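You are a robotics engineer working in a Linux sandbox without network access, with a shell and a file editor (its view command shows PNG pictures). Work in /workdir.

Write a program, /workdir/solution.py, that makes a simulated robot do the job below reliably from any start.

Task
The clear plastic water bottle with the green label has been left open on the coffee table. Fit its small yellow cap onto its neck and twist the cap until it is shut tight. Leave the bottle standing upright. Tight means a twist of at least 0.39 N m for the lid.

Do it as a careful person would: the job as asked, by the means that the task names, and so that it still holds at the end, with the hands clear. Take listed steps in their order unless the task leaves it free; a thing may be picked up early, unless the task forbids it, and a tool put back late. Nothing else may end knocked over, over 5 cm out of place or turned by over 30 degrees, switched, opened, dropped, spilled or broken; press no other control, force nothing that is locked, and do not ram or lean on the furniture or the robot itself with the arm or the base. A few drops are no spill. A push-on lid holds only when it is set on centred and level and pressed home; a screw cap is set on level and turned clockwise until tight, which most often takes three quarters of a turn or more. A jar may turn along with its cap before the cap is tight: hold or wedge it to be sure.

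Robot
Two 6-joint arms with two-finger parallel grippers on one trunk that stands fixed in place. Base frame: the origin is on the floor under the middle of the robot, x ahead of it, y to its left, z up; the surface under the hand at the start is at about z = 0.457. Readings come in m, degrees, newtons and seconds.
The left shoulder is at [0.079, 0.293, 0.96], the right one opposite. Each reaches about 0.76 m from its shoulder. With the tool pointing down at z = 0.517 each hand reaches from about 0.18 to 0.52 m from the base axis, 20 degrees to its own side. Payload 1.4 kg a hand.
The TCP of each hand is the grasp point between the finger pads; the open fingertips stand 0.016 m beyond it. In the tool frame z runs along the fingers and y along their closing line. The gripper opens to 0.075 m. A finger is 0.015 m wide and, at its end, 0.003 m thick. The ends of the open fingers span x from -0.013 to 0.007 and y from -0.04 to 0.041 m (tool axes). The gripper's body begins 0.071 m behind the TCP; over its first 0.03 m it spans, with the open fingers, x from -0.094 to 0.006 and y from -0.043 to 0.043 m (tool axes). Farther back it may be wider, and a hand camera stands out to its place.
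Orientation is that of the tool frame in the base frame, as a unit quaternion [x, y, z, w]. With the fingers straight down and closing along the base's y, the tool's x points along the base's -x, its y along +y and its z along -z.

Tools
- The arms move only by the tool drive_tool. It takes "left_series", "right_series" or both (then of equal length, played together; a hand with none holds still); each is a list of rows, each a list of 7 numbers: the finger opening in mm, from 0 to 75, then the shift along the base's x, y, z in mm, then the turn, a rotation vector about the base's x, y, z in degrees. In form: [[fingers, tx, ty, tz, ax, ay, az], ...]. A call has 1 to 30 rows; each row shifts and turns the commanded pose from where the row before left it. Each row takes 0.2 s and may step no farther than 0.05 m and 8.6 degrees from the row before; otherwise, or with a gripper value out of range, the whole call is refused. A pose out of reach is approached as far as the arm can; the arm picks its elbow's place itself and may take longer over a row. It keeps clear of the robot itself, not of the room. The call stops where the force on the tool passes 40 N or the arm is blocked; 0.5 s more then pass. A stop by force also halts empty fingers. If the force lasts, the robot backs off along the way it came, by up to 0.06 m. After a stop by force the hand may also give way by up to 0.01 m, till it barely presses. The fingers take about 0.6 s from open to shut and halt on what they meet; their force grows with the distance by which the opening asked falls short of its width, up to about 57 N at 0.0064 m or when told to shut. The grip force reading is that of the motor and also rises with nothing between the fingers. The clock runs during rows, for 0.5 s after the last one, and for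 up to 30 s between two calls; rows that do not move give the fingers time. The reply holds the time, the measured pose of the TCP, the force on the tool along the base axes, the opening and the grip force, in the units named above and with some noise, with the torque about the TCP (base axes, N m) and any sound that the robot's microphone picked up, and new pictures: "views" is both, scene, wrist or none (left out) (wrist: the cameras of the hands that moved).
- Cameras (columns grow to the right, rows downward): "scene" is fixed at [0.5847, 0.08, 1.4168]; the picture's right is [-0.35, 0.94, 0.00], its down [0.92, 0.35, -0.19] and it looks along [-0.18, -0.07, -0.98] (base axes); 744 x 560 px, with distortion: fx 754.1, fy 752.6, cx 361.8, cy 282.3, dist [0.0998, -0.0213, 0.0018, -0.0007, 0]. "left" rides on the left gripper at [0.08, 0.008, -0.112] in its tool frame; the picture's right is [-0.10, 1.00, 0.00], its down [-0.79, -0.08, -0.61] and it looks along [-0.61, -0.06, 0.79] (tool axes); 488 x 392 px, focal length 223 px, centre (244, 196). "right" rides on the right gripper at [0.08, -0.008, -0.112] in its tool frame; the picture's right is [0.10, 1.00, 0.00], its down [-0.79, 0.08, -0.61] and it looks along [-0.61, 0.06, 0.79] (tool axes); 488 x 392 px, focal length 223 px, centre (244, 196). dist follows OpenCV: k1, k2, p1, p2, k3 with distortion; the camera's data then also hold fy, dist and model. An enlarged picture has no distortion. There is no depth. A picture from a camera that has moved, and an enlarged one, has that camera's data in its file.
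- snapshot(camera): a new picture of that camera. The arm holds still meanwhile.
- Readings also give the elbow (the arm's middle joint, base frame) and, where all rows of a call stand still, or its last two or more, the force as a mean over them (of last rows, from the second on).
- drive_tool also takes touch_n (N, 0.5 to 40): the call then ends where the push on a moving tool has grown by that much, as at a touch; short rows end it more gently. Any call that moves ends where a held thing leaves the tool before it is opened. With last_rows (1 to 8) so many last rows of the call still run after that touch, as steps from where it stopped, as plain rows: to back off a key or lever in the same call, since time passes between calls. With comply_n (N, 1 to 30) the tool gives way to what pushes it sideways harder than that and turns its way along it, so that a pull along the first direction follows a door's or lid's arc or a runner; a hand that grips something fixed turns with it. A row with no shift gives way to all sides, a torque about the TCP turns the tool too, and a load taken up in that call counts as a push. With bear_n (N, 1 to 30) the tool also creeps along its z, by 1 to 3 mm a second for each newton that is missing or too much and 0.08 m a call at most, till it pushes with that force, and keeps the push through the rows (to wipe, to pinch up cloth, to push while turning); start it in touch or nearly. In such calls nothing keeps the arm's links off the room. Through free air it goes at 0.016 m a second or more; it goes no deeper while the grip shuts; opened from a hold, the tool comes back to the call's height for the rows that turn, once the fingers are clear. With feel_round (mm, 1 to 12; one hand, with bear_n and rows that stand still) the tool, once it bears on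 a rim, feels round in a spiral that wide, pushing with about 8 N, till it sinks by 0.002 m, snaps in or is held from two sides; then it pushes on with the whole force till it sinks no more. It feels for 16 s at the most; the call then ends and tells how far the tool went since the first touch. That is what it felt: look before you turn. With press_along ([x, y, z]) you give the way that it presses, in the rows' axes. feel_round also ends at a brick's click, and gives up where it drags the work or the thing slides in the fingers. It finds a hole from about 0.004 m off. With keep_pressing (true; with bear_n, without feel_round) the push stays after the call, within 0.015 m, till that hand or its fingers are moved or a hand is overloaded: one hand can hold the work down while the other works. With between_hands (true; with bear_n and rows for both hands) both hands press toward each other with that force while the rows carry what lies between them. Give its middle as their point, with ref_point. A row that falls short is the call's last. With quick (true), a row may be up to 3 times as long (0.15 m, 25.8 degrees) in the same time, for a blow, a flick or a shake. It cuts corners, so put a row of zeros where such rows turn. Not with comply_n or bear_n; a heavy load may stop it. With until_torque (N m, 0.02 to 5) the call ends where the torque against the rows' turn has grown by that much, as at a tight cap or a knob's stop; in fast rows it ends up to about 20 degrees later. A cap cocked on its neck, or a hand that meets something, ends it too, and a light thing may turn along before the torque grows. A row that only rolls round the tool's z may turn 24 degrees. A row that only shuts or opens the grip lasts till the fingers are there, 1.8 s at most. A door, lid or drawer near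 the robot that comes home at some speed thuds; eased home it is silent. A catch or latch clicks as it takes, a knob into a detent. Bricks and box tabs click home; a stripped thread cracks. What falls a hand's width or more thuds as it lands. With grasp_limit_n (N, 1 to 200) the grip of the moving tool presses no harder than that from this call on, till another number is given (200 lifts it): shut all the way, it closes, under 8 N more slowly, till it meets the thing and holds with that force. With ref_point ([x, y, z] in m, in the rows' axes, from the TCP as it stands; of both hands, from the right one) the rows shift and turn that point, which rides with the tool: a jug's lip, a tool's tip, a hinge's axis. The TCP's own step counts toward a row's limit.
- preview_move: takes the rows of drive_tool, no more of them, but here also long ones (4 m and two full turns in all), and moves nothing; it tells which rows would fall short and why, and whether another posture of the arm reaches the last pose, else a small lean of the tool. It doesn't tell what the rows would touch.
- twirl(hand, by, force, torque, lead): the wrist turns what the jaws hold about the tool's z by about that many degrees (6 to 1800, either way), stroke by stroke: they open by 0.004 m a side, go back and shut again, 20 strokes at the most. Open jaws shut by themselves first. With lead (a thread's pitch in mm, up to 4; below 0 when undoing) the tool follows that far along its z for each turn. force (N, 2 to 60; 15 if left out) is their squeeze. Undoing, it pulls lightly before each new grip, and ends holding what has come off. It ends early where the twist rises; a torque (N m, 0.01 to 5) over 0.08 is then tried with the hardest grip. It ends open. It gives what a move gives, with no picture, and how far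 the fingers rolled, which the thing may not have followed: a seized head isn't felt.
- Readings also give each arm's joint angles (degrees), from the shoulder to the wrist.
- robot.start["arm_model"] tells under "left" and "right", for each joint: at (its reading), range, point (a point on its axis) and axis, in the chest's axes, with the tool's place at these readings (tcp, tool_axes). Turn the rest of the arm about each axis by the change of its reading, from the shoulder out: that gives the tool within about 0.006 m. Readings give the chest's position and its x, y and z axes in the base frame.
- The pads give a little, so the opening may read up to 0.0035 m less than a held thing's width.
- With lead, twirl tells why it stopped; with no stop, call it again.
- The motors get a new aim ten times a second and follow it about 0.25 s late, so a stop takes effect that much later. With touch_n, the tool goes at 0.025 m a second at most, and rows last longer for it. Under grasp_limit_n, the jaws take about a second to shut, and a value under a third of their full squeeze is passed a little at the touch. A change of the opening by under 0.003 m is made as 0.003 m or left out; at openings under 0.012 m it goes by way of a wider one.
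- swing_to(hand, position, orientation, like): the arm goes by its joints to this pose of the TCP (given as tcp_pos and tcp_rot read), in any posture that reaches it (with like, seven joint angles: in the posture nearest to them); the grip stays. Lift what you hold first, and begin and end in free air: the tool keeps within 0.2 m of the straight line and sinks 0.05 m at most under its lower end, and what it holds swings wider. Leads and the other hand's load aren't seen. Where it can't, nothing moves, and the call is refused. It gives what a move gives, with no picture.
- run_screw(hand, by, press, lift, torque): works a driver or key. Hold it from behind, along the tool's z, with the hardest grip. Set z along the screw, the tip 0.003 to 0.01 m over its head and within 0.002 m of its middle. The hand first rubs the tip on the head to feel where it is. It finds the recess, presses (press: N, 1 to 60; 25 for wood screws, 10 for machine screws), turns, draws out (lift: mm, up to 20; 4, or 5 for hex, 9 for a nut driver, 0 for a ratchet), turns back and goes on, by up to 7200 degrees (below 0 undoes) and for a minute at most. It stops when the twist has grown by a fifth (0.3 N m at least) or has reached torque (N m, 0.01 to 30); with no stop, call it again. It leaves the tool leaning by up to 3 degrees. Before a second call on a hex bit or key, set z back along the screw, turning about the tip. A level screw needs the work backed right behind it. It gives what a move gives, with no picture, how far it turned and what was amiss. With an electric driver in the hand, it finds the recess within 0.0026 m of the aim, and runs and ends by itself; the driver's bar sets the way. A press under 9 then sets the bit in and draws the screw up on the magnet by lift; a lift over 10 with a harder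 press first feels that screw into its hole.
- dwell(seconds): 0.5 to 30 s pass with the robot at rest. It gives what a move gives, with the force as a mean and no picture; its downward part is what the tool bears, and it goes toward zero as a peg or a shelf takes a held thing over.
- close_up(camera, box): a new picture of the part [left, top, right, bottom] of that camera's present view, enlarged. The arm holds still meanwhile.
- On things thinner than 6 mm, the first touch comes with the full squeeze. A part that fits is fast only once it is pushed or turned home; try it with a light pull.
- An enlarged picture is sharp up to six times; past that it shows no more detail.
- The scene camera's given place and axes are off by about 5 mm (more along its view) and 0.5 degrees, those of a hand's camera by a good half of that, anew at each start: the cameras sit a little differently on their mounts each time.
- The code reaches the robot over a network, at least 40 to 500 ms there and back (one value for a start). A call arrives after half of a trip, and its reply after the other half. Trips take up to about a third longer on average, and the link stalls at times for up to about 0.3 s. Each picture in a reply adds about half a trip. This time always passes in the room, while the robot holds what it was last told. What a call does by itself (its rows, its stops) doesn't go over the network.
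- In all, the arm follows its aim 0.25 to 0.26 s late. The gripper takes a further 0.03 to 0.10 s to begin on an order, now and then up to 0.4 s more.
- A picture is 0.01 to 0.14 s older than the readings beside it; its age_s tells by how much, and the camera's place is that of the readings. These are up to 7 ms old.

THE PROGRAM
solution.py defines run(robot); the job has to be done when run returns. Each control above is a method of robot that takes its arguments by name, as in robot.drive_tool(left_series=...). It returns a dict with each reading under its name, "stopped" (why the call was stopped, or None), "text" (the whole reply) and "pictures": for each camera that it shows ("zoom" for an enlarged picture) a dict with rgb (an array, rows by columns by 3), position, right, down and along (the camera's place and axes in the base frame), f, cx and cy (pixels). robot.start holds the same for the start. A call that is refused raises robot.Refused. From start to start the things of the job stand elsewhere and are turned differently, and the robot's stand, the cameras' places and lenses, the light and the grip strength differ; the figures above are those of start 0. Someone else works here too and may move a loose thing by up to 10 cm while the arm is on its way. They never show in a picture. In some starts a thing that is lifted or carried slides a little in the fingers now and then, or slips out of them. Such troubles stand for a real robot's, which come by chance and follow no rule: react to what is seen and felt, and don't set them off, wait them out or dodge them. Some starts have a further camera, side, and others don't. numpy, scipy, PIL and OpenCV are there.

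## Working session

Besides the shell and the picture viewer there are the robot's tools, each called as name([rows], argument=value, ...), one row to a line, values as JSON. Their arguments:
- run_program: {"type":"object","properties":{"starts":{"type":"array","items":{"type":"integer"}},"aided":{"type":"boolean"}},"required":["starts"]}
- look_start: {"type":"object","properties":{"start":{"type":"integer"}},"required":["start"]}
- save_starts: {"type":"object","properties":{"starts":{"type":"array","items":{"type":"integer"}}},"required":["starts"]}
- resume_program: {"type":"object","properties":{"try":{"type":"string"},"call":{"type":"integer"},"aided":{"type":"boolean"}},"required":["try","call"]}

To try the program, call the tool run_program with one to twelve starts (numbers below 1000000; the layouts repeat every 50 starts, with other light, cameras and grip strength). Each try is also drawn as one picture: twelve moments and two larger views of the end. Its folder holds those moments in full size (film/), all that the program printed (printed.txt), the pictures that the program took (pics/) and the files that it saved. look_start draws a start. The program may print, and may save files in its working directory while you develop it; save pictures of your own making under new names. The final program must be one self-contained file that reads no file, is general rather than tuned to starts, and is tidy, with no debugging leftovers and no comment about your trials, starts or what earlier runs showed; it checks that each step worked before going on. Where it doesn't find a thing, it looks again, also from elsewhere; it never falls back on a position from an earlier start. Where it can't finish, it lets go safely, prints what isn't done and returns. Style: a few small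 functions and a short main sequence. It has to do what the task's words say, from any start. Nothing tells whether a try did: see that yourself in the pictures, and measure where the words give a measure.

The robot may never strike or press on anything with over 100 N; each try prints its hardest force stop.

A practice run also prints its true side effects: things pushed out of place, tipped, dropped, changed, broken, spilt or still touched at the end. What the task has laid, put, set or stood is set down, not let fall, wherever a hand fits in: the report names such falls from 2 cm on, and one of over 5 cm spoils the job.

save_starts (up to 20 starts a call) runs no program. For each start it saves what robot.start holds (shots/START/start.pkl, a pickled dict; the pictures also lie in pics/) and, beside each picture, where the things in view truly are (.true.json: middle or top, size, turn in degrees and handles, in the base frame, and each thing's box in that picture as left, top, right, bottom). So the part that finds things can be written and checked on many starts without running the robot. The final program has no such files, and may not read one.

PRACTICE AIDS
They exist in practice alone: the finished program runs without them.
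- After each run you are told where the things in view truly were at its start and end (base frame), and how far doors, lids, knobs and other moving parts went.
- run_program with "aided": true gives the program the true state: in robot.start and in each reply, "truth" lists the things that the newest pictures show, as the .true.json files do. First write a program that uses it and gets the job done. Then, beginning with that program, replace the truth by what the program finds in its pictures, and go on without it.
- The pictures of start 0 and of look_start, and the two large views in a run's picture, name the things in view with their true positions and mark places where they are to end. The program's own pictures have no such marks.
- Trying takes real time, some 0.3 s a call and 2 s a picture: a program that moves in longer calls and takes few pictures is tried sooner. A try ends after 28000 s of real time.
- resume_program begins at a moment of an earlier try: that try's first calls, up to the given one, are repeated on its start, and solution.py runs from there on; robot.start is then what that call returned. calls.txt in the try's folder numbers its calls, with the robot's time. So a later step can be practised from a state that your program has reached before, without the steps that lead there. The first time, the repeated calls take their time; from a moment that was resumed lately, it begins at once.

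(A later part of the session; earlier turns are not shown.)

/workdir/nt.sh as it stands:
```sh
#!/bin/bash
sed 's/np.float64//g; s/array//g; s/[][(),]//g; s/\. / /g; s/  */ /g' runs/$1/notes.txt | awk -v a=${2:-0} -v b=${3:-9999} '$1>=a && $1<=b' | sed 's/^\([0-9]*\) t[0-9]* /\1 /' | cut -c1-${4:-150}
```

run_program(starts=[6,20,3,5,27,28,12,13], aided=true)

```text
start 6: the program ran to its end; ended at 382 s after 470 calls; force stops 0; side effects: none; picture: runs/020_start6/film.png
truly, at the start (base frame, m): water bottle middle [0.26, -0.047, 0.563], turned -22.0 degrees; cologne pump middle [0.345, 0.263, 0.621], slid to -0.0 (shut 0.0, open 0.014); lemon cologne bottle middle [0.354, 0.255, 0.526], turned -135.0 degrees; television remote channel three key middle [0.553, 0.132, 0.477], slid to -0.0 (shut 0.0, open 0.003); television remote channel four key middle [0.57, 0.115, 0.477], slid to -0.0 (shut 0.0, open 0.003); television remote channel one key middle [0.57, 0.148, 0.477], slid to -0.0 (shut 0.0, open 0.003); television remote channel two key middle [0.587, 0.132, 0.477], slid to -0.0 (shut 0.0, open 0.003); television remote softer key middle [0.591, 0.17, 0.477], slid to -0.0 (shut 0.0, open 0.003); lid middle [0.481, -0.085, 0.463], turned -135.0 degrees; television remote last channel key middle [0.608, 0.153, 0.477], slid to -0.0 (shut 0.0, open 0.003); television remote louder key middle [0.614, 0.192, 0.477], slid to -0.0 (shut 0.0, open 0.003); television remote middle [0.608, 0.17, 0.466], turned -45.0 degrees; television remote next channel key middle [0.631, 0.175, 0.477], slid to -0.0 (shut 0.0, open 0.003); television remote mute key middle [0.637, 0.199, 0.477], slid to -0.0 (shut 0.0, open 0.003); air conditioner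 remote power key middle [0.658, 0.049, 0.477], slid to -0.0 (shut 0.0, open 0.003); turkish delight middle [0.505, 0.363, 0.478], turned -103.0 degrees
truly, at the end (base frame, m): water bottle middle [0.258, -0.042, 0.563], turned -37.0 degrees; cologne pump middle [0.345, 0.263, 0.621], slid to -0.0 (shut 0.0, open 0.014); lemon cologne bottle middle [0.354, 0.255, 0.526], turned -135.0 degrees; lid middle [0.258, -0.042, 0.67], turned -77.0 degrees; turkish delight middle [0.462, 0.406, 0.478], turned -135.0 degrees; turkish delight middle [0.484, 0.385, 0.478], turned -119.0 degrees; turkish delight middle [0.505, 0.363, 0.478], turned -103.0 degrees; turkish delight middle [0.485, 0.429, 0.478], turned -127.0 degrees; turkish delight middle [0.506, 0.407, 0.478], turned -111.0 degrees; die middle [0.166, 0.449, 0.471], turned -80.0 degrees; meze plate middle [0.495, 0.396, 0.47], turned -135.0 degrees; backgammon checker middle [0.118, 0.299, 0.469], turned -135.0 degrees; backgammon checker middle [0.338, 0.519, 0.469], turned -135.0 degrees; turkish delight middle [0.528, 0.386, 0.478], turned -96.0 degrees; backgammon checker middle [0.093, 0.274, 0.469], turned -135.0 degrees; backgammon checker middle [0.363, 0.544, 0.469], turned -135.0 degrees
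truly, parts that move: cologne pump slides from 0 (shut) to 14 (open) mm: -0 at the start, -0 to -0 on the way, -0 at the end; television remote channel three key slides from 0 (shut) to 3 (open) mm: -0 at the start, -0 to -0 on the way, -0 at the end; television remote channel four key slides from 0 (shut) to 3 (open) mm: -0 at the start, -0 to -0 on the way, -0 at the end; television remote channel one key slides from 0 (shut) to 3 (open) mm: -0 at the start, -0 to -0 on the way, -0 at the end; television remote channel two key slides from 0 (shut) to 3 (open) mm: -0 at the start, -0 to -0 on the way, -0 at the end; television remote softer key slides from 0 (shut) to 3 (open) mm: -0 at the start, -0 to -0 on the way, -0 at the end; television remote last channel key slides from 0 (shut) to 3 (open) mm: -0 at the start, -0 to -0 on the way, -0 at the end; television remote louder key slides from 0 (shut) to 3 (open) mm: -0 at the start, -0 to -0 on the way, -0 at the end
close_bottle: the cap is not between the fingers
close_bottle: the cap is not between the fingers
close_bottle: the cap is not between the fingers
close_bottle: the cap is not between the fingers
close_bottle: the bottle is no longer where it was
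close_bottle: the cap is not between the fingers
Not done: the cap is not tight on the bottle.

start 20: the program ran to its end; ended at 441 s after 415 calls; force stops 0; side effects: none; picture: runs/020_start20/film.png
truly, at the start (base frame, m): water bottle middle [0.279, -0.013, 0.563], turned 138.0 degrees; cologne pump middle [0.345, 0.263, 0.621], slid to -0.0 (shut 0.0, open 0.014); lid middle [0.481, -0.085, 0.463], turned -135.0 degrees; lemon cologne bottle middle [0.354, 0.255, 0.526], turned -135.0 degrees; television remote channel three key middle [0.553, 0.132, 0.477], slid to -0.0 (shut 0.0, open 0.003); television remote channel one key middle [0.57, 0.148, 0.477], slid to -0.0 (shut 0.0, open 0.003); television remote channel four key middle [0.57, 0.115, 0.477], slid to -0.0 (shut 0.0, open 0.003); television remote channel two key middle [0.587, 0.132, 0.477], slid to -0.0 (shut 0.0, open 0.003); television remote softer key middle [0.591, 0.17, 0.477], slid to -0.0 (shut 0.0, open 0.003)
truly, at the end (base frame, m): water bottle middle [0.279, -0.013, 0.563], turned 137.0 degrees; cologne pump middle [0.345, 0.263, 0.621], slid to -0.0 (shut 0.0, open 0.014); lemon cologne bottle middle [0.354, 0.255, 0.526], turned -135.0 degrees; lid middle [0.279, -0.013, 0.67], turned -82.0 degrees; turkish delight middle [0.462, 0.406, 0.478], turned -135.0 degrees; turkish delight middle [0.484, 0.385, 0.478], turned -119.0 degrees; turkish delight middle [0.505, 0.363, 0.478], turned -103.0 degrees; turkish delight middle [0.485, 0.429, 0.478], turned -127.0 degrees; turkish delight middle [0.506, 0.407, 0.478], turned -111.0 degrees; meze plate middle [0.495, 0.396, 0.47], turned -135.0 degrees; turkish delight middle [0.528, 0.386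, 0.478], turned -96.0 degrees; backgammon checker middle [0.338, 0.519, 0.469], turned -135.0 degrees; die middle [0.166, 0.449, 0.471], turned -80.0 degrees; backgammon checker middle [0.118, 0.299, 0.469], turned -135.0 degrees; backgammon checker middle [0.363, 0.544, 0.469], turned -135.0 degrees
truly, parts that move: cologne pump slides from 0 (shut) to 14 (open) mm: -0 at the start, -0 to -0 on the way, -0 at the end; television remote channel three key slides from 0 (shut) to 3 (open) mm: -0 at the start, -0 to -0 on the way, -0 at the end; television remote channel one key slides from 0 (shut) to 3 (open) mm: -0 at the start, -0 to -0 on the way, -0 at the end; television remote channel four key slides from 0 (shut) to 3 (open) mm: -0 at the start, -0 to -0 on the way, -0 at the end; television remote channel two key slides from 0 (shut) to 3 (open) mm: -0 at the start, -0 to -0 on the way, -0 at the end; television remote softer key slides from 0 (shut) to 3 (open) mm: -0 at the start, -0 to -0 on the way, -0 at the end; television remote last channel key slides from 0 (shut) to 3 (open) mm: -0 at the start, -0 to -0 on the way, -0 at the end; handset drawer slides from 0 (shut) to 208 (open) mm: 0 at the start, 0 to 0 on the way, 0 at the end
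close_bottle: the cap is not between the fingers
close_bottle: the cap is not between the fingers
close_bottle: the cap is not between the fingers
close_bottle: the cap is not between the fingers
close_bottle: the cap is not between the fingers
close_bottle: the bottle is no longer where it was
Not done: the cap is not tight on the bottle.

start 3: the program ran to its end; ended at 151 s after 227 calls; force stops 0; side effects: none; picture: runs/020_start3/film.png
truly, at the start (base frame, m): water bottle middle [0.593, 0.05, 0.563], turned -73.0 degrees; cologne pump middle [0.452, 0.298, 0.621], slid to -0.0 (shut 0.0, open 0.014); lemon cologne bottle middle [0.46, 0.29, 0.526], turned -135.0 degrees; television remote channel three key middle [0.659, 0.167, 0.477], slid to -0.0 (shut 0.0, open 0.003); television remote channel one key middle [0.676, 0.184, 0.477], slid to -0.0 (shut 0.0, open 0.003); television remote channel four key middle [0.676, 0.15, 0.477], slid to -0.0 (shut 0.0, open 0.003); lid middle [0.587, -0.049, 0.463], turned -135.0 degrees; television remote channel two key middle [0.693, 0.167, 0.477], slid to -0.0 (shut 0.0, open 0.003); television remote softer key middle [0.697, 0.205, 0.477], slid to -0.0 (shut 0.0, open 0.003); backgammon checker middle [0.199, 0.309, 0.469], turned -135.0 degrees; turkish delight middle [0.611, 0.399, 0.478], turned -103.0 degrees; television remote last channel key middle [0.714, 0.188, 0.477], slid to -0.0 (shut 0.0, open 0.003); turkish delight middle [0.59, 0.42, 0.478], turned -119.0 degrees; television remote louder key middle [0.72, 0.228, 0.477], slid to -0.0 (shut 0.0, open 0.003); turkish delight middle [0.569, 0.441, 0.478], turned -135.0 degrees; television remote middle [0.714,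 0.205, 0.466], turned -45.0 degrees
truly, at the end (base frame, m): water bottle middle [0.593, 0.05, 0.563], turned -73.0 degrees; cologne pump middle [0.452, 0.298, 0.621], slid to -0.0 (shut 0.0, open 0.014); lemon cologne bottle middle [0.46, 0.29, 0.526], turned -135.0 degrees; backgammon checker middle [0.224, 0.334, 0.469], turned -135.0 degrees; backgammon checker middle [0.199, 0.309, 0.469], turned -135.0 degrees; backgammon case middle [0.266, 0.512, 0.471], turned -45.0 degrees
truly, parts that move: cologne pump slides from 0 (shut) to 14 (open) mm: -0 at the start, -0 to -0 on the way, -0 at the end; television remote channel three key slides from 0 (shut) to 3 (open) mm: -0 at the start, -0 to -0 on the way, -0 at the end; television remote channel one key slides from 0 (shut) to 3 (open) mm: -0 at the start, -0 to -0 on the way, -0 at the end; television remote channel four key slides from 0 (shut) to 3 (open) mm: -0 at the start, -0 to -0 on the way, -0 at the end; television remote channel two key slides from 0 (shut) to 3 (open) mm: -0 at the start, -0 to -0 on the way, -0 at the end; television remote softer key slides from 0 (shut) to 3 (open) mm: -0 at the start, -0 to -0 on the way, -0 at the end; television remote last channel key slides from 0 (shut) to 3 (open) mm: -0 at the start, -0 to -0 on the way, -0 at the end; television remote louder key slides from 0 (shut) to 3 (open) mm: -0 at the start, -0 to -0 on the way, -0 at the end
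close_bottle: stopped in row 1 (right hand): the arm was blocked; the commanded pose is now the measured one
close_bottle: stopped in row 1 (right hand): the arm was blocked (hand on something outside); the commanded pose is now the measured one
close_bottle: the cap is out of sight
close_bottle: the cap is not between the fingers
withdraw: stopped in row 8 (right hand): the arm was blocked; the commanded pose is now the measured one
close_bottle: the cap is no longer where it was
close_bottle: the cap is out of sight
Not done: the cap is not tight on the bottle.

start 5: the program ran to its end; ended at 407 s after 261 calls; force stops 0; side effects: none; picture: runs/020_start5/film.png
truly, at the start (base frame, m): water bottle middle [0.576, 0.066, 0.563], turned 155.0 degrees; cologne pump middle [0.381, 0.298, 0.621], slid to -0.0 (shut 0.0, open 0.014); lemon cologne bottle middle [0.389, 0.29, 0.526], turned -135.0 degrees; lid middle [0.516, -0.049, 0.463], turned -135.0 degrees; television remote channel three key middle [0.588, 0.167, 0.477], slid to -0.0 (shut 0.0, open 0.003); television remote channel one key middle [0.605, 0.184, 0.477], slid to -0.0 (shut 0.0, open 0.003); television remote channel four key middle [0.605, 0.15, 0.477], slid to -0.0 (shut 0.0, open 0.003); backgammon checker middle [0.128, 0.309, 0.469], turned -135.0 degrees; television remote channel two key middle [0.622, 0.167, 0.477], slid to -0.0 (shut 0.0, open 0.003); television remote softer key middle [0.626, 0.205, 0.477], slid to -0.0 (shut 0.0, open 0.003); turkish delight middle [0.54, 0.399, 0.478], turned -103.0 degrees; turkish delight middle [0.519, 0.42, 0.478], turned -119.0 degrees; turkish delight middle [0.498, 0.441, 0.478], turned -135.0 degrees
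truly, at the end (base frame, m): water bottle middle [0.555, 0.082, 0.563], turned 123.0 degrees; cologne pump middle [0.381, 0.298, 0.621], slid to -0.0 (shut 0.0, open 0.014); lemon cologne bottle middle [0.389, 0.29, 0.526], turned -135.0 degrees; lid middle [0.555, 0.082, 0.667], turned -70.0 degrees; turkish delight middle [0.498, 0.441, 0.478], turned -135.0 degrees; backgammon checker middle [0.153, 0.334, 0.469], turned -135.0 degrees; turkish delight middle [0.519, 0.42, 0.478], turned -119.0 degrees; turkish delight middle [0.54, 0.399, 0.478], turned -103.0 degrees; backgammon checker middle [0.128, 0.309, 0.469], turned -135.0 degrees; turkish delight middle [0.52, 0.464, 0.478], turned -127.0 degrees; turkish delight middle [0.541, 0.443, 0.478], turned -111.0 degrees; meze plate middle [0.53, 0.431, 0.47], turned -135.0 degrees
truly, parts that move: cologne pump slides from 0 (shut) to 14 (open) mm: -0 at the start, -0 to -0 on the way, -0 at the end; television remote channel three key slides from 0 (shut) to 3 (open) mm: -0 at the start, -0 to -0 on the way, -0 at the end; television remote channel one key slides from 0 (shut) to 3 (open) mm: -0 at the start, -0 to -0 on the way, -0 at the end; television remote channel four key slides from 0 (shut) to 3 (open) mm: -0 at the start, -0 to -0 on the way, -0 at the end; television remote channel two key slides from 0 (shut) to 3 (open) mm: -0 at the start, -0 to -0 on the way, -0 at the end; television remote softer key slides from 0 (shut) to 3 (open) mm: -0 at the start, -0 to -0 on the way, -0 at the end; air conditioner remote power key slides from 0 (shut) to 3 (open) mm: -0 at the start, -0 to -0 on the way, -0 at the end; television remote last channel key slides from 0 (shut) to 3 (open) mm: -0 at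 the start, -0 to -0 on the way, -0 at the end
close_bottle: the cap does not come tight

start 27: the program ran to its end; ended at 131 s after 121 calls; force stops 0; side effects: none; picture: runs/020_start27/film.png
truly, at the start (base frame, m): water bottle middle [0.467, 0.215, 0.563], turned 116.0 degrees; cologne pump middle [0.416, 0.333, 0.621], slid to -0.0 (shut 0.0, open 0.014); lemon cologne bottle middle [0.424, 0.325, 0.526], turned -135.0 degrees; lid middle [0.552, -0.014, 0.463], turned -135.0 degrees
truly, at the end (base frame, m): water bottle middle [0.469, 0.211, 0.563], turned 107.0 degrees; cologne pump middle [0.416, 0.333, 0.621], slid to -0.0 (shut 0.0, open 0.014); lid middle [0.469, 0.211, 0.667], turned -28.0 degrees; lemon cologne bottle middle [0.424, 0.325, 0.526], turned -135.0 degrees; backgammon checker middle [0.188, 0.369, 0.469], turned -135.0 degrees; backgammon checker middle [0.163, 0.344, 0.469], turned -135.0 degrees; die middle [0.237, 0.52, 0.471], turned -80.0 degrees
truly, parts that move: cologne pump slides from 0 (shut) to 14 (open) mm: -0 at the start, -0 to -0 on the way, -0 at the end; television remote channel three key slides from 0 (shut) to 3 (open) mm: -0 at the start, -0 to -0 on the way, -0 at the end; television remote channel four key slides from 0 (shut) to 3 (open) mm: -0 at the start, -0 to -0 on the way, -0 at the end; air conditioner remote power key slides from 0 (shut) to 3 (open) mm: -0 at the start, -0 to -0 on the way, -0 at the end; television remote channel two key slides from 0 (shut) to 3 (open) mm: -0 at the start, -0 to -0 on the way, -0 at the end; television remote channel one key slides from 0 (shut) to 3 (open) mm: -0 at the start, -0 to -0 on the way, -0 at the end;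 television remote last channel key slides from 0 (shut) to 3 (open) mm: -0 at the start, -0 to -0 on the way, -0 at the end; air conditioner remote warmer key slides from 0 (shut) to 3 (open) mm: -0 at the start, -0 to -0 on the way, -0 at the end

start 28: the program ran to its end; ended at 193 s after 172 calls; force stops 0; side effects: none; picture: runs/020_start28/film.png
truly, at the start (base frame, m): water bottle middle [0.46, -0.071, 0.563], turned -29.0 degrees; cologne pump middle [0.416, 0.263, 0.621], slid to -0.0 (shut 0.0, open 0.014); lemon cologne bottle middle [0.424, 0.255, 0.526], turned -135.0 degrees; lid middle [0.552, -0.085, 0.463], turned -135.0 degrees; television remote channel three key middle [0.624, 0.132, 0.477], slid to -0.0 (shut 0.0, open 0.003)
truly, at the end (base frame, m): water bottle middle [0.462, -0.07, 0.563], turned -30.0 degrees; cologne pump middle [0.416, 0.263, 0.621], slid to -0.0 (shut 0.0, open 0.014); lid middle [0.462, -0.07, 0.667], turned -99.0 degrees; lemon cologne bottle middle [0.424, 0.255, 0.526], turned -135.0 degrees; backgammon checker middle [0.188, 0.299, 0.469], turned -135.0 degrees; die middle [0.237, 0.449, 0.471], turned -80.0 degrees; backgammon checker middle [0.163, 0.274, 0.469], turned -135.0 degrees; die middle [0.233, 0.488, 0.471], turned -115.0 degrees; backgammon case middle [0.231, 0.477, 0.471], turned -45.0 degrees; turkish delight middle [0.533, 0.406, 0.478], turned -135.0 degrees; backgammon checker middle [0.409, 0.519, 0.469], turned -135.0 degrees; turkish delight middle [0.554, 0.385, 0.478], turned -119.0 degrees
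truly, parts that move: cologne pump slides from 0 (shut) to 14 (open) mm: -0 at the start, -0 to -0 on the way, -0 at the end; television remote channel three key slides from 0 (shut) to 3 (open) mm: -0 at the start, -0 to -0 on the way, -0 at the end; television remote channel four key slides from 0 (shut) to 3 (open) mm: -0 at the start, -0 to -0 on the way, -0 at the end; television remote channel one key slides from 0 (shut) to 3 (open) mm: -0 at the start, -0 to -0 on the way, -0 at the end; television remote channel two key slides from 0 (shut) to 3 (open) mm: -0 at the start, -0 to -0 on the way, -0 at the end; handset drawer slides from 0 (shut) to 208 (open) mm: 0 at the start, 0 to 0 on the way, 0 at the end; air conditioner remote power key slides from 0 (shut) to 3 (open) mm: -0 at the start, -0 to -0 on the way, -0 at the end; air conditioner remote warmer key slides from 0 (shut) to 3 (open) mm: -0 at the start, -0 to -0 on the way, -0 at the end

start 12: the program ran to its end; ended at 232 s after 164 calls; force stops 0; side effects: none; picture: runs/020_start12/film.png
truly, at the start (base frame, m): water bottle middle [0.398, 0.197, 0.563], turned 124.0 degrees; lid middle [0.53, -0.1, 0.463], turned 180.0 degrees; cologne pump middle [0.68, 0.241, 0.621], slid to -0.0 (shut 0.0, open 0.014); backgammon checker middle [0.509, 0.428, 0.469], turned 180.0 degrees
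truly, at the end (base frame, m): water bottle middle [0.399, 0.193, 0.563], turned 92.0 degrees; lid middle [0.399, 0.193, 0.667], turned -93.0 degrees; cologne pump middle [0.68, 0.241, 0.621], slid to -0.0 (shut 0.0, open 0.014); backgammon checker middle [0.509, 0.428, 0.469], turned 180.0 degrees
truly, parts that move: cologne pump slides from 0 (shut) to 14 (open) mm: -0 at the start, -0 to -0 on the way, -0 at the end; air conditioner remote power key slides from 0 (shut) to 3 (open) mm: -0 at the start, -0 to -0 on the way, -0 at the end; television remote channel four key slides from 0 (shut) to 3 (open) mm: -0 at the start, -0 to -0 on the way, -0 at the end; television remote channel three key slides from 0 (shut) to 3 (open) mm: -0 at the start, -0 to -0 on the way, -0 at the end; television remote channel two key slides from 0 (shut) to 3 (open) mm: -0 at the start, -0 to -0 on the way, -0 at the end; television remote channel one key slides from 0 (shut) to 3 (open) mm: -0 at the start, -0 to -0 on the way, -0 at the end; air conditioner remote warmer key slides from 0 (shut) to 3 (open) mm: -0 at the start, -0 to -0 on the way, -0 at the end; air conditioner remote cooler key slides from 0 (shut) to 3 (open) mm: -0 at the start, -0 to -0 on the way, -0 at the end
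close_bottle: the bottle is out of sight

start 13: the program ran to its end; ended at 140 s after 130 calls; force stops 0; side effects: none; picture: runs/020_start13/film.png
truly, at the start (base frame, m): water bottle middle [0.391, 0.12, 0.563], turned -134.0 degrees; cologne pump middle [0.63, 0.191, 0.621], slid to -0.0 (shut 0.0, open 0.014); lid middle [0.48, -0.15, 0.463], turned 180.0 degrees; lemon cologne bottle middle [0.63, 0.18, 0.526], turned 180.0 degrees; backgammon checker middle [0.459, 0.378, 0.469], turned 180.0 degrees; backgammon checker middle [0.494, 0.378, 0.469], turned 180.0 degrees
truly, at the end (base frame, m): water bottle middle [0.394, 0.114, 0.563], turned -153.0 degrees; lid middle [0.394, 0.114, 0.667], turned -72.0 degrees; cologne pump middle [0.63, 0.191, 0.621], slid to -0.0 (shut 0.0, open 0.014); backgammon checker middle [0.459, 0.378, 0.469], turned 180.0 degrees; backgammon checker middle [0.494, 0.378, 0.469], turned 180.0 degrees
truly, parts that move: cologne pump slides from 0 (shut) to 14 (open) mm: -0 at the start, -0 to -0 on the way, -0 at the end; air conditioner remote power key slides from 0 (shut) to 3 (open) mm: -0 at the start, -0 to -0 on the way, -0 at the end; television remote channel four key slides from 0 (shut) to 3 (open) mm: -0 at the start, -0 to -0 on the way, -0 at the end; television remote channel three key slides from 0 (shut) to 3 (open) mm: -0 at the start, -0 to -0 on the way, -0 at the end; television remote channel two key slides from 0 (shut) to 3 (open) mm: -0 at the start, -0 to -0 on the way, -0 at the end; television remote channel one key slides from 0 (shut) to 3 (open) mm: -0 at the start, -0 to -0 on the way, -0 at the end; air conditioner remote warmer key slides from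 0 (shut) to 3 (open) mm: -0 at the start, -0 to -0 on the way, -0 at the end; air conditioner remote cooler key slides from 0 (shut) to 3 (open) mm: -0 at the start, -0 to -0 on the way, -0 at the end
```

```bash
cd /workdir && python3 sm.py 020
```

```text
3: SU4 PI11 c(19.5 54.9 48) T:at its end (1 is at the shoulder) 0.01@34 STOP36:stopped in row 1 (right hand): the arm was blocked; the comm T:at its end (1 is at the shoulder) 0.023@36 !36 stopped in row 1 (right hand): the arm was blocked! WI36 SU38 PI45 c(14.8 9.9 45) STOP69:stopped in row 1 (right hand): the arm was blocked (hand on  !69 stopped in row 1 (right hand): the arm was blocked! WI69 SU72 PI79 c(13.2 40 45) !101 the cap is out of sight! WI101 SU103 PI110 c(15.2 9.9 48) T:at its end (1 is at the shoulder) 0.01@143 !152 the cap is not between the fingers! WI152 STOP154:stopped in row 8
5: SU4 PI11 SE23 hT CH43 HO44 TI59 c(6 30 60) s120 s120 STOP95:stopped in row 13 (left hand): the held thing left the tool; s87 W3/0.03 STOP105:stopped in row 12 (left hand): the held thing left the tool; s81 W3/0.03 STOP118:stopped in row 13 (left hand): the held thing left the tool; s86 W3/0.04 STOP131:stopped in row 11 (left hand): the held thing left the tool; s68 W3/0.01 s117 s3 W23/0.84 !159 the cap does not come tight! WI159 SU165 HO173 TI209 c(6 30 60) STOP221:stopped in row 13 (left hand): the held thing left the tool; s77 W3/-0.03 s1 W10/0.67 w3/0.70 WI248 WI259 END t406 lid 555 82 667 
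6: SU4 T:would meet the robot's body 0.016@8 PI11 SE23 c(4.5 96.4) hT CH49 HO50 c(3.3 96 72 0.6) TI70 c(192 10 50) T:would meet the robot's body 0.028@79 !101 the cap is not between the fingers! WI101 SU107 T:would meet the robot's body 0.015@114 HO116 c(4.5 96.6) c(3.3 95.9 72 0.6) TI148 c(194 10 50) T:would meet the robot's body 0.036@157 !179 the cap is not between the fingers! WI179 SU185 T:would meet the robot's body 0.014@192 HO194 c(2.5 96.3) c(4 95.6 72 0.6) TI222 c(196 10 50) T:would meet the robot's body 0.007@231 !253 the cap is not between the fingers! WI253 SU259 T:would meet the rob
12: SU4 PI17 SE31 hT CH57 HO58 TI73 s159 s159 !99 the bottle is out of sight! WI99 SU105 HO113 TI129 s11 W3/0.73 w2/0.79 WI151 WI162 END t231 lid 399 193 667 y-93 t0 bot 399 193 563 y92 t0
13: SU4 PI23 SE37 hT CH69 HO70 TI80 s160 s88 W23/0.81 w2/0.71 WI117 WI128 END t139 lid 394 114 667 y-72 t0 bot 394 114 563 y-153 t0
20: SU4 PI11 SE22 c(3 82.5) hT CH46 HO47 T:at its end (1 is at the shoulder) 0.009@63 TI67 c(132 10 80) T:would meet the other arm 0.004@76 !98 the cap is not between the fingers! WI98 SU104 HO112 c(3 82.3) T:at its end (1 is at the shoulder) 0.009@133 TI141 c(134 10 80) T:would meet the other arm 0.011@150 !172 the cap is not between the fingers! WI172 SU178 HO186 T:at its end (1 is at the shoulder) 0.009@205 TI211 c(142 10 80) T:would meet the other arm 0.016@220 !242 the cap is not between the fingers! WI242 SU248 T:would meet the robot's body 0.004@254 HO256 c(5 82.4) c(4.7 97.3 72 0.6) TI287 
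27: SU4 PI11 SE22 hT CH46 HO47 c(7.7 66.6 82 0.6) TI72 s159 s96 W6/0.64 w6/0.66 WI108 WI119 END t131 lid 469 211 667 y-28 t0 bot 469 211 563 y107 t0
28: SU4 PI17 c(6 68.6 45) SE32 hT CH52 HO53 TI64 c(3 20 70) s139 s26 W119/0.78 w30/0.84 WI159 WI170 END t192 lid 462 -70 667 y-99 t0 bot 462 -70 563 y-30 t0
```

```bash
cd /workdir && cat > tl.py <<'EOF'
import pickle,sys,numpy as np
from scipy.spatial.transform import Rotation as R
np.set_printoptions(suppress=True,linewidth=200,precision=2)
L=pickle.load(open(f'runs/{sys.argv[1]}/log.pkl','rb')); th={}
for i,(n,kw,o) in enumerate(L):
    for t in o.get('truth') or []: th[t['name']]=t
    if int(sys.argv[2])<=i<=int(sys.argv[3]) and n=='drive_tool':
        l,b=th['lid'],th['water bottle']; h='left' if 'left_series' in kw else 'right'; rows=np.array(kw[h+'_series'])
        f=lambda v:' '.join('%d'%round(1000*x) for x in v)
        print(i,h[0],'%d'%rows[-1,0],'rz%d'%rows[:,6].sum(),'| L',f(o['left_tcp_pos']),'w%.1f/%d'%(1000*o['left_width'],o['left_grip_force']),'M%.2f'%o['left_moment'][2],'| R',f(o['right_tcp_pos']),'w%.1f/%d'%(1000*o['right_width'],o['right_grip_force']),'| lid',f(l['centre']),'y%d'%l['yaw'],'bot',f(b['centre']),'y%d t%d'%(b['yaw'],b['tilt']))
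EOF
python3 tl.py 020_start5 56 160; ./nt.sh 020_start5 44 110 | grep measure | cut -c1-100; python3 tl.py 020_start12 68 100
```

```text
56 r 75 rz0 | L 330 328 859 w75.0/0 M0.01 | R 545 27 570 w74.7/0 | lid 576 66 670 y-128 bot 576 66 563 y155 t0
57 r 75 rz0 | L 330 328 859 w75.0/0 M0.00 | R 575 65 568 w74.7/0 | lid 576 66 670 y-128 bot 576 66 563 y155 t0
58 r 75 rz0 | L 330 328 859 w75.0/0 M0.05 | R 577 67 569 w74.7/0 | lid 576 66 670 y-128 bot 576 66 563 y155 t0
59 r 0 rz0 | L 330 328 859 w75.0/0 M0.04 | R 576 68 567 w61.7/30 | lid 576 66 670 y-128 bot 576 66 564 y155 t0
63 l 75 rz73 | L 575 62 769 w75.0/0 M-0.04 | R 576 68 567 w61.7/30 | lid 576 66 670 y-128 bot 576 66 564 y155 t0
66 l 55 rz0 | L 574 59 707 w54.9/0 M-0.03 | R 576 68 567 w61.7/29 | lid 576 66 670 y-128 bot 576 66 564 y155 t0
68 l 55 rz0 | L 571 55 686 w54.9/0 M-0.06 | R 576 68 567 w61.7/29 | lid 576 66 670 y-128 bot 576 66 564 y155 t0
69 l 55 rz0 | L 572 55 683 w54.9/0 M0.01 | R 576 68 567 w61.7/29 | lid 576 66 670 y-128 bot 576 66 564 y155 t0
70 l 0 rz0 | L 572 56 682 w30.7/38 M-0.03 | R 576 68 567 w61.7/30 | lid 576 66 670 y-128 bot 576 66 564 y155 t0
71 l 0 rz-119 | L 578 63 682 w30.7/38 M0.03 | R 577 68 567 w61.4/29 | lid 577 66 669 y112 bot 576 66 564 y155 t0
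72 l 55 rz0 | L 578 63 681 w54.6/0 M-0.03 | R 577 68 567 w61.4/30 | lid 577 66 669 y112 bot 576 66 564 y155 t0
73 l 55 rz0 | L 573 65 700 w54.6/0 M0.04 | R 577 68 567 w61.4/29 | lid 577 66 669 y112 bot 576 66 564 y155 t0
74 l 55 rz119 | L 576 55 724 w54.6/0 M-0.05 | R 577 68 567 w61.4/30 | lid 576 66 669 y112 bot 576 66 564 y155 t0
75 l 55 rz0 | L 573 54 710 w54.6/0 M-0.06 | R 577 68 567 w61.4/30 | lid 576 66 669 y112 bot 576 66 564 y155 t0
77 l 55 rz0 | L 574 55 684 w54.6/0 M-0.02 | R 577 68 567 w61.4/30 | lid 576 66 669 y112 bot 576 66 564 y155 t0
78 l 55 rz0 | L 576 57 681 w54.6/0 M0.07 | R 577 68 567 w61.4/30 | lid 576 66 669 y112 bot 576 66 564 y155 t0
79 l 0 rz0 | L 575 58 681 w30.4/39 M0.03 | R 577 68 567 w61.4/30 | lid 577 66 669 y112 bot 576 66 564 y155 t0
80 l 0 rz-120 | L 578 63 680 w30.4/39 M0.11 | R 577 68 567 w61.4/29 | lid 577 66 667 y-9 bot 576 67 564 y155 t0
81 l 55 rz0 | L 580 63 684 w55.2/0 M0.00 | R 577 68 567 w61.4/30 | lid 576 66 667 y-9 bot 576 67 564 y155 t0
82 l 55 rz0 | L 576 64 702 w55.2/0 M-0.01 | R 577 68 567 w61.4/29 | lid 576 66 667 y-9 bot 576 67 564 y155 t0
83 l 55 rz120 | L 578 59 718 w55.2/0 M-0.04 | R 577 68 567 w61.4/30 | lid 576 67 667 y-9 bot 576 67 564 y155 t0
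84 l 55 rz0 | L 570 58 695 w55.2/0 M-0.03 | R 577 68 567 w61.4/29 | lid 576 67 667 y-9 bot 576 67 564 y155 t0
85 l 55 rz0 | L 578 55 712 w55.2/0 M-0.03 | R 577 68 567 w61.4/30 | lid 576 67 667 y-9 bot 576 67 564 y155 t0
86 l 55 rz0 | L 574 58 704 w55.2/0 M0.00 | R 577 68 567 w61.4/30 | lid 576 67 667 y-9 bot 576 67 564 y155 t0
87 l 55 rz0 | L 581 52 721 w55.2/0 M0.01 | R 577 68 567 w61.4/30 | lid 576 67 667 y-9 bot 576 67 564 y155 t0
88 l 55 rz0 | L 574 54 707 w55.2/0 M-0.04 | R 577 68 567 w61.4/30 | lid 576 67 667 y-9 bot 576 67 564 y155 t0
90 l 55 rz0 | L 573 58 676 w55.2/0 M0.03 | R 577 68 567 w61.4/29 | lid 576 67 667 y-9 bot 576 67 564 y155 t0
91 l 55 rz0 | L 577 56 681 w55.2/0 M0.01 | R 577 68 567 w61.4/30 | lid 576 67 667 y-9 bot 576 67 564 y155 t0
92 l 55 rz0 | L 571 61 669 w55.2/0 M0.06 | R 577 68 567 w61.4/30 | lid 576 67 667 y-9 bot 576 67 564 y155 t0
93 l 55 rz0 | L 576 58 679 w55.2/0 M-0.01 | R 577 68 567 w61.4/30 | lid 576 67 667 y-9 bot 576 67 564 y155 t0
94 l 0 rz0 | L 576 61 684 w30.4/38 M-0.06 | R 577 68 567 w61.4/29 | lid 576 67 667 y-9 bot 576 67 564 y155 t0
95 l 0 rz-120 | L 582 58 695 w0.0/44 M-0.02 | R 574 73 568 w61.4/30 | lid 572 75 667 y-38 bot 572 73 564 y155 t1
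96 l 0 rz-3 | L 584 57 700 w0.0/44 M0.07 | R 574 73 568 w61.4/30 | lid 572 75 667 y-38 bot 572 73 564 y155 t1
97 l 55 rz0 | L 584 56 701 w54.9/0 M0.02 | R 574 73 568 w61.4/30 | lid 572 75 667 y-38 bot 572 73 564 y155 t1
98 l 55 rz0 | L 578 60 713 w54.9/0 M0.04 | R 574 73 568 w61.4/29 | lid 572 75 667 y-38 bot 572 73 564 y155 t1
99 l 55 rz90 | L 578 60 716 w54.9/0 M-0.03 | R 574 73 568 w61.4/29 | lid 572 75 667 y-38 bot 572 73 564 y155 t1
100 l 55 rz0 | L 578 59 704 w54.9/0 M-0.01 | R 574 73 568 w61.4/30 | lid 572 75 667 y-38 bot 572 73 564 y155 t1
102 l 55 rz0 | L 566 67 668 w54.9/0 M-0.01 | R 574 73 568 w61.4/30 | lid 572 74 667 y-38 bot 572 73 564 y155 t1
103 l 55 rz0 | L 573 66 679 w54.9/0 M0.02 | R 574 73 568 w61.4/30 | lid 572 74 667 y-38 bot 572 73 564 y155 t1
104 l 0 rz0 | L 573 68 680 w30.4/39 M0.06 | R 574 72 568 w61.4/30 | lid 573 73 667 y-38 bot 572 72 564 y155 t1
105 l 0 rz-119 | L 584 62 688 w0.0/45 M0.00 | R 571 76 568 w61.4/30 | lid 568 81 668 y-37 bot 569 77 564 y156 t2
106 l 0 rz-3 | L 582 62 689 w0.0/44 M0.04 | R 571 76 568 w61.4/30 | lid 568 81 668 y-37 bot 569 77 564 y156 t2
107 l 55 rz0 | L 582 62 689 w55.5/0 M-0.01 | R 571 76 568 w61.4/30 | lid 568 81 668 y-37 bot 569 77 564 y156 t2
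108 l 55 rz0 | L 580 64 708 w55.5/0 M0.01 | R 571 77 568 w61.4/30 | lid 568 81 668 y-37 bot 569 77 564 y156 t2
109 l 55 rz84 | L 578 67 718 w55.5/0 M-0.08 | R 571 76 568 w61.4/29 | lid 568 81 668 y-37 bot 569 77 564 y156 t2
110 l 55 rz0 | L 572 66 704 w55.5/0 M-0.08 | R 571 76 568 w61.4/30 | lid 568 81 668 y-37 bot 569 77 564 y156 t2
112 l 55 rz0 | L 570 70 682 w55.5/0 M0.02 | R 571 76 568 w61.4/29 | lid 568 81 668 y-37 bot 569 77 564 y156 t2
113 l 55 rz0 | L 564 74 671 w55.5/0 M0.03 | R 571 76 568 w61.4/29 | lid 568 81 668 y-37 bot 569 77 564 y156 t2
114 l 55 rz0 | L 565 75 670 w55.5/0 M0.05 | R 571 76 568 w61.4/29 | lid 568 80 668 y-37 bot 569 77 564 y156 t2
115 l 55 rz0 | L 571 72 682 w55.5/0 M-0.01 | R 571 76 568 w61.4/30 | lid 568 80 668 y-37 bot 569 77 564 y156 t2
116 l 55 rz0 | L 568 72 679 w55.5/0 M-0.01 | R 571 76 568 w61.4/30 | lid 568 80 668 y-37 bot 569 77 564 y156 t2
117 l 0 rz0 | L 568 73 680 w30.4/34 M0.06 | R 571 76 568 w61.4/30 | lid 568 80 668 y-37 bot 569 76 564 y156 t2
118 l 0 rz-119 | L 575 70 690 w0.0/44 M-0.04 | R 565 84 568 w61.4/30 | lid 562 90 668 y-36 bot 563 84 565 y158 t3
119 l 0 rz-3 | L 575 69 692 w0.0/44 M0.05 | R 565 84 568 w61.4/29 | lid 562 90 668 y-36 bot 563 84 565 y158 t3
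120 l 55 rz0 | L 575 69 693 w55.2/0 M-0.03 | R 565 84 568 w61.7/29 | lid 562 89 668 y-36 bot 563 84 565 y158 t3
121 l 55 rz0 | L 571 72 709 w55.2/0 M0.00 | R 565 84 568 w61.7/29 | lid 562 89 668 y-36 bot 563 84 565 y158 t3
122 l 55 rz89 | L 574 73 719 w55.2/0 M-0.07 | R 565 84 568 w61.7/30 | lid 562 89 668 y-36 bot 563 84 565 y158 t3
123 l 55 rz0 | L 571 71 706 w55.2/0 M-0.01 | R 565 84 568 w61.7/30 | lid 562 89 668 y-36 bot 563 84 565 y158 t3
124 l 55 rz0 | L 565 74 698 w55.2/0 M-0.04 | R 565 84 568 w61.7/30 | lid 562 89 668 y-36 bot 563 84 565 y158 t3
125 l 55 rz0 | L 566 75 700 w55.2/0 M-0.01 | R 565 84 568 w61.7/30 | lid 562 89 668 y-36 bot 563 84 565 y158 t3
126 l 55 rz0 | L 567 74 701 w55.2/0 M0.02 | R 565 84 568 w61.7/30 | lid 562 89 668 y-36 bot 563 84 565 y158 t3
128 l 55 rz0 | L 563 81 681 w55.2/0 M0.03 | R 565 84 568 w61.7/30 | lid 562 89 668 y-36 bot 563 84 565 y158 t3
129 l 55 rz0 | L 563 83 680 w55.2/0 M0.05 | R 565 84 568 w61.7/30 | lid 562 89 668 y-36 bot 563 84 565 y158 t3
130 l 0 rz0 | L 564 85 681 w30.4/38 M-0.03 | R 565 84 568 w61.7/30 | lid 563 88 668 y-36 bot 563 83 565 y158 t3
131 l 0 rz-120 | L 576 81 686 w0.6/0 M0.02 | R 563 87 568 w61.7/30 | lid 558 95 668 y-35 bot 560 87 565 y159 t4
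132 l 0 rz-3 | L 575 79 686 w0.0/44 M0.03 | R 562 87 569 w61.7/30 | lid 558 95 668 y-35 bot 560 87 565 y159 t4
133 l 55 rz0 | L 575 79 687 w55.2/0 M0.03 | R 562 87 569 w61.7/30 | lid 558 95 668 y-35 bot 560 87 565 y159 t4
134 l 55 rz0 | L 574 82 708 w55.2/0 M0.08 | R 562 87 569 w61.7/30 | lid 558 95 668 y-35 bot 560 87 565 y159 t4
135 l 55 rz71 | L 569 83 718 w55.2/0 M-0.05 | R 562 87 569 w61.7/30 | lid 558 95 668 y-35 bot 560 87 565 y159 t4
136 l 55 rz0 | L 565 83 707 w55.2/0 M-0.02 | R 562 87 569 w61.7/30 | lid 558 95 668 y-35 bot 560 87 565 y159 t4
138 l 55 rz0 | L 558 86 680 w55.2/0 M-0.04 | R 562 87 569 w61.7/30 | lid 558 95 668 y-35 bot 560 87 565 y159 t4
139 l 0 rz0 | L 557 87 676 w31.0/38 M-0.02 | R 562 87 569 w61.7/30 | lid 559 94 668 y-35 bot 560 87 565 y159 t4
140 l 0 rz-119 | L 561 99 677 w30.4/30 M0.61 | R 565 86 568 w61.7/29 | lid 562 91 668 y-38 bot 563 86 565 y156 t3
141 l 55 rz0 | L 561 97 678 w55.5/0 M0.07 | R 564 86 568 w61.7/30 | lid 560 93 668 y-36 bot 562 86 565 y157 t4
142 l 55 rz0 | L 560 98 698 w55.5/0 M0.07 | R 564 87 568 w61.7/30 | lid 560 93 668 y-36 bot 562 86 565 y157 t4
143 l 55 rz119 | L 562 84 718 w55.5/0 M-0.07 | R 564 87 568 w61.7/30 | lid 560 93 668 y-36 bot 562 86 565 y157 t4
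144 l 55 rz0 | L 560 86 705 w55.5/0 M-0.03 | R 564 87 568 w61.7/30 | lid 560 93 668 y-36 bot 562 86 565 y157 t4
146 l 55 rz0 | L 558 88 676 w55.5/0 M-0.02 | R 564 87 568 w61.7/29 | lid 560 93 668 y-36 bot 562 86 565 y157 t4
147 l 55 rz0 | L 562 85 677 w55.5/0 M-0.02 | R 564 87 568 w61.7/30 | lid 560 93 668 y-36 bot 562 86 565 y158 t4
148 l 0 rz0 | L 560 86 675 w30.7/38 M0.01 | R 564 86 568 w61.7/30 | lid 561 91 668 y-36 bot 562 86 565 y157 t3
149 l 0 rz-120 | L 560 86 676 w30.7/33 M-0.29 | R 563 87 568 w61.7/30 | lid 561 91 668 y-35 bot 561 87 564 y157 t2
150 l 0 rz-3 | L 562 85 676 w30.7/33 M0.38 | R 563 87 568 w61.7/30 | lid 562 90 668 y-35 bot 561 86 564 y157 t2
151 l 0 rz-3 | L 562 86 676 w30.7/34 M0.70 | R 564 87 568 w61.7/30 | lid 562 90 668 y-36 bot 561 87 564 y156 t2
152 l 0 rz-3 | L 563 86 676 w30.7/33 M0.82 | R 564 87 568 w61.7/30 | lid 563 90 668 y-38 bot 561 87 564 y156 t2
153 l 0 rz-3 | L 563 86 676 w30.7/33 M0.76 | R 564 86 568 w61.7/30 | lid 563 90 668 y-38 bot 562 87 564 y156 t2
154 l 0 rz-3 | L 563 84 677 w30.7/33 M0.87 | R 565 86 568 w61.7/30 | lid 564 90 668 y-39 bot 562 86 564 y155 t2
155 l 0 rz-3 | L 563 84 677 w30.7/32 M0.69 | R 565 86 568 w61.7/30 | lid 565 90 668 y-39 bot 562 86 564 y155 t2
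156 l 0 rz-3 | L 563 85 677 w30.4/32 M0.66 | R 565 86 568 w61.7/30 | lid 565 90 668 y-39 bot 562 86 564 y155 t2
157 l 0 rz-3 | L 564 85 677 w30.7/32 M0.80 | R 565 86 568 w61.7/30 | lid 565 90 668 y-39 bot 562 86 564 y155 t2
158 l 55 rz0 | L 562 88 675 w54.6/0 M0.06 | R 564 87 568 w61.7/30 | lid 562 92 668 y-37 bot 561 87 564 y157 t3
159 l 55 rz0 | L 559 90 700 w54.6/0 M0.02 | R 564 87 568 w61.7/30 | lid 562 92 668 y-37 bot 561 87 564 y157 t3
160 l 55 rz0 | L 559 90 759 w54.6/0 M0.01 | R 564 87 568 w61.7/29 | lid 561 92 668 y-37 bot 561 87 564 y157 t3
53 measure bottle ok 579.8 75.6 677.9 d 6.1 6.3 8.9 lean -0 -0 q0.73 l0.95 | lid 576 66 670 y-128 t0
65 measure bottle ok 577.5 66.6 668.5 d 0.9 0.3 -0.5 lean 0 -0 q0.73 l0.99 | lid 576 66 670 y-128 t0
67 measure bottle ok 575.7 65.4 669.5 d -1.8 -1.2 1 lean 0 -0 q0.59 l0.96 | lid 576 66 670 y-128 t0 
76 measure bottle ok 578.2 65.9 667.4 d 2.5 0.5 -2.1 lean 0 0 q0.71 l0.98 | lid 576 66 669 y112 t0 b
89 measure bottle ok 579.4 68.4 665.1 d 1.2 2.5 -2.3 lean 0 0 q0.76 l0.96 | lid 576 67 667 y-9 t0 bo
95 STOP stopped in row 13 left hand: the held thing left the tool; the commanded pose is now the mea
101 measure bottle ok 575.7 76.3 664.8 d -3.7 7.9 -0.3 lean -0 0 q0.71 l0.97 | lid 572 74 667 y-38 t
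105 STOP stopped in row 12 left hand: the held thing left the tool; the commanded pose is now the me
68 r 75 rz0 | L 338 334 862 w75.0/0 M0.01 | R 412 152 570 w74.6/0 | lid 398 197 670 y-151 bot 398 197 563 y124 t0
69 r 75 rz0 | L 338 334 862 w75.0/0 M0.00 | R 410 151 568 w74.6/0 | lid 398 197 670 y-151 bot 398 197 563 y124 t0
70 r 75 rz0 | L 338 334 862 w75.0/0 M-0.01 | R 404 205 579 w74.6/0 | lid 401 201 671 y-162 bot 398 200 564 y114 t2
71 r 75 rz0 | L 338 334 862 w75.0/0 M0.01 | R 400 204 568 w74.6/0 | lid 395 199 670 y-162 bot 395 199 563 y113 t0
72 r 75 rz0 | L 338 334 862 w75.0/0 M0.04 | R 401 203 567 w74.6/0 | lid 395 199 670 y-162 bot 395 199 563 y113 t0
73 r 0 rz0 | L 338 334 862 w75.0/0 M0.05 | R 397 201 563 w62.1/24 | lid 396 200 670 y-162 bot 396 199 564 y114 t0
75 l 75 rz102 | L 398 203 768 w75.0/0 M-0.07 | R 397 201 563 w62.1/24 | lid 396 200 670 y-161 bot 396 199 564 y114 t0
78 l 55 rz0 | L 398 194 712 w55.1/0 M0.00 | R 397 201 563 w62.1/24 | lid 396 200 670 y-161 bot 396 200 564 y114 t0
79 l 55 rz0 | L 395 195 707 w55.1/0 M-0.04 | R 397 201 563 w62.1/24 | lid 396 200 670 y-161 bot 396 200 564 y114 t0
81 l 55 rz0 | L 392 196 679 w55.1/0 M0.01 | R 397 201 563 w62.1/24 | lid 396 200 670 y-161 bot 396 200 564 y114 t0
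82 l 55 rz0 | L 401 196 680 w55.1/0 M0.07 | R 397 201 562 w62.1/24 | lid 396 200 670 y-161 bot 396 200 564 y114 t0
83 l 55 rz0 | L 397 198 679 w55.1/0 M0.03 | R 397 201 563 w62.1/24 | lid 396 200 670 y-161 bot 396 200 564 y114 t0
84 l 0 rz0 | L 396 199 679 w30.4/40 M0.00 | R 397 201 563 w62.1/24 | lid 396 200 670 y-161 bot 396 200 564 y114 t0
85 l 0 rz-160 | L 398 196 678 w30.4/40 M0.09 | R 398 201 563 w62.1/24 | lid 399 200 669 y39 bot 397 200 564 y113 t1
86 l 55 rz0 | L 398 198 678 w55.4/0 M0.05 | R 398 201 563 w62.1/23 | lid 398 200 668 y39 bot 397 200 564 y113 t1
87 l 55 rz0 | L 397 198 707 w55.4/0 M0.02 | R 397 201 562 w62.1/24 | lid 396 199 668 y40 bot 396 199 564 y113 t0
88 l 55 rz159 | L 396 195 707 w55.4/0 M-0.02 | R 397 201 562 w62.1/25 | lid 396 199 668 y40 bot 396 199 563 y113 t0
90 l 55 rz0 | L 397 201 681 w55.4/0 M-0.03 | R 397 201 562 w62.1/24 | lid 396 199 668 y40 bot 396 199 563 y113 t0
91 l 55 rz0 | L 395 202 676 w55.4/0 M0.01 | R 397 201 562 w62.1/24 | lid 396 199 668 y40 bot 396 199 563 y113 t0
92 l 55 rz0 | L 399 199 677 w55.4/0 M-0.01 | R 397 201 562 w62.1/24 | lid 396 199 668 y40 bot 396 199 563 y113 t0
93 l 0 rz0 | L 398 200 677 w30.3/40 M-0.02 | R 397 201 562 w62.1/24 | lid 396 199 668 y40 bot 396 199 564 y113 t0
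94 l 0 rz-159 | L 398 191 678 w23.1/32 M0.10 | R 400 204 564 w62.2/29 | lid 400 208 668 y-74 bot 398 203 564 y111 t3
95 l 55 rz0 | L 400 195 679 w55.1/0 M0.01 | R 399 204 563 w62.2/30 | lid 397 207 668 y-73 bot 397 203 564 y112 t2
96 l 55 rz0 | L 396 198 703 w55.1/0 M0.07 | R 399 204 563 w62.2/30 | lid 396 207 668 y-73 bot 396 203 564 y112 t2
97 l 55 rz159 | L 398 200 705 w55.1/0 M-0.04 | R 398 203 563 w62.2/30 | lid 396 206 668 y-73 bot 396 203 564 y112 t2
98 l 55 rz0 | L 398 200 703 w55.1/0 M-0.04 | R 398 203 563 w62.2/30 | lid 396 206 668 y-73 bot 396 203 564 y112 t2
100 l 55 rz0 | L 395 201 756 w55.1/0 M-0.04 | R 399 203 563 w62.2/30 | lid 396 206 668 y-73 bot 396 202 564 y112 t2
```

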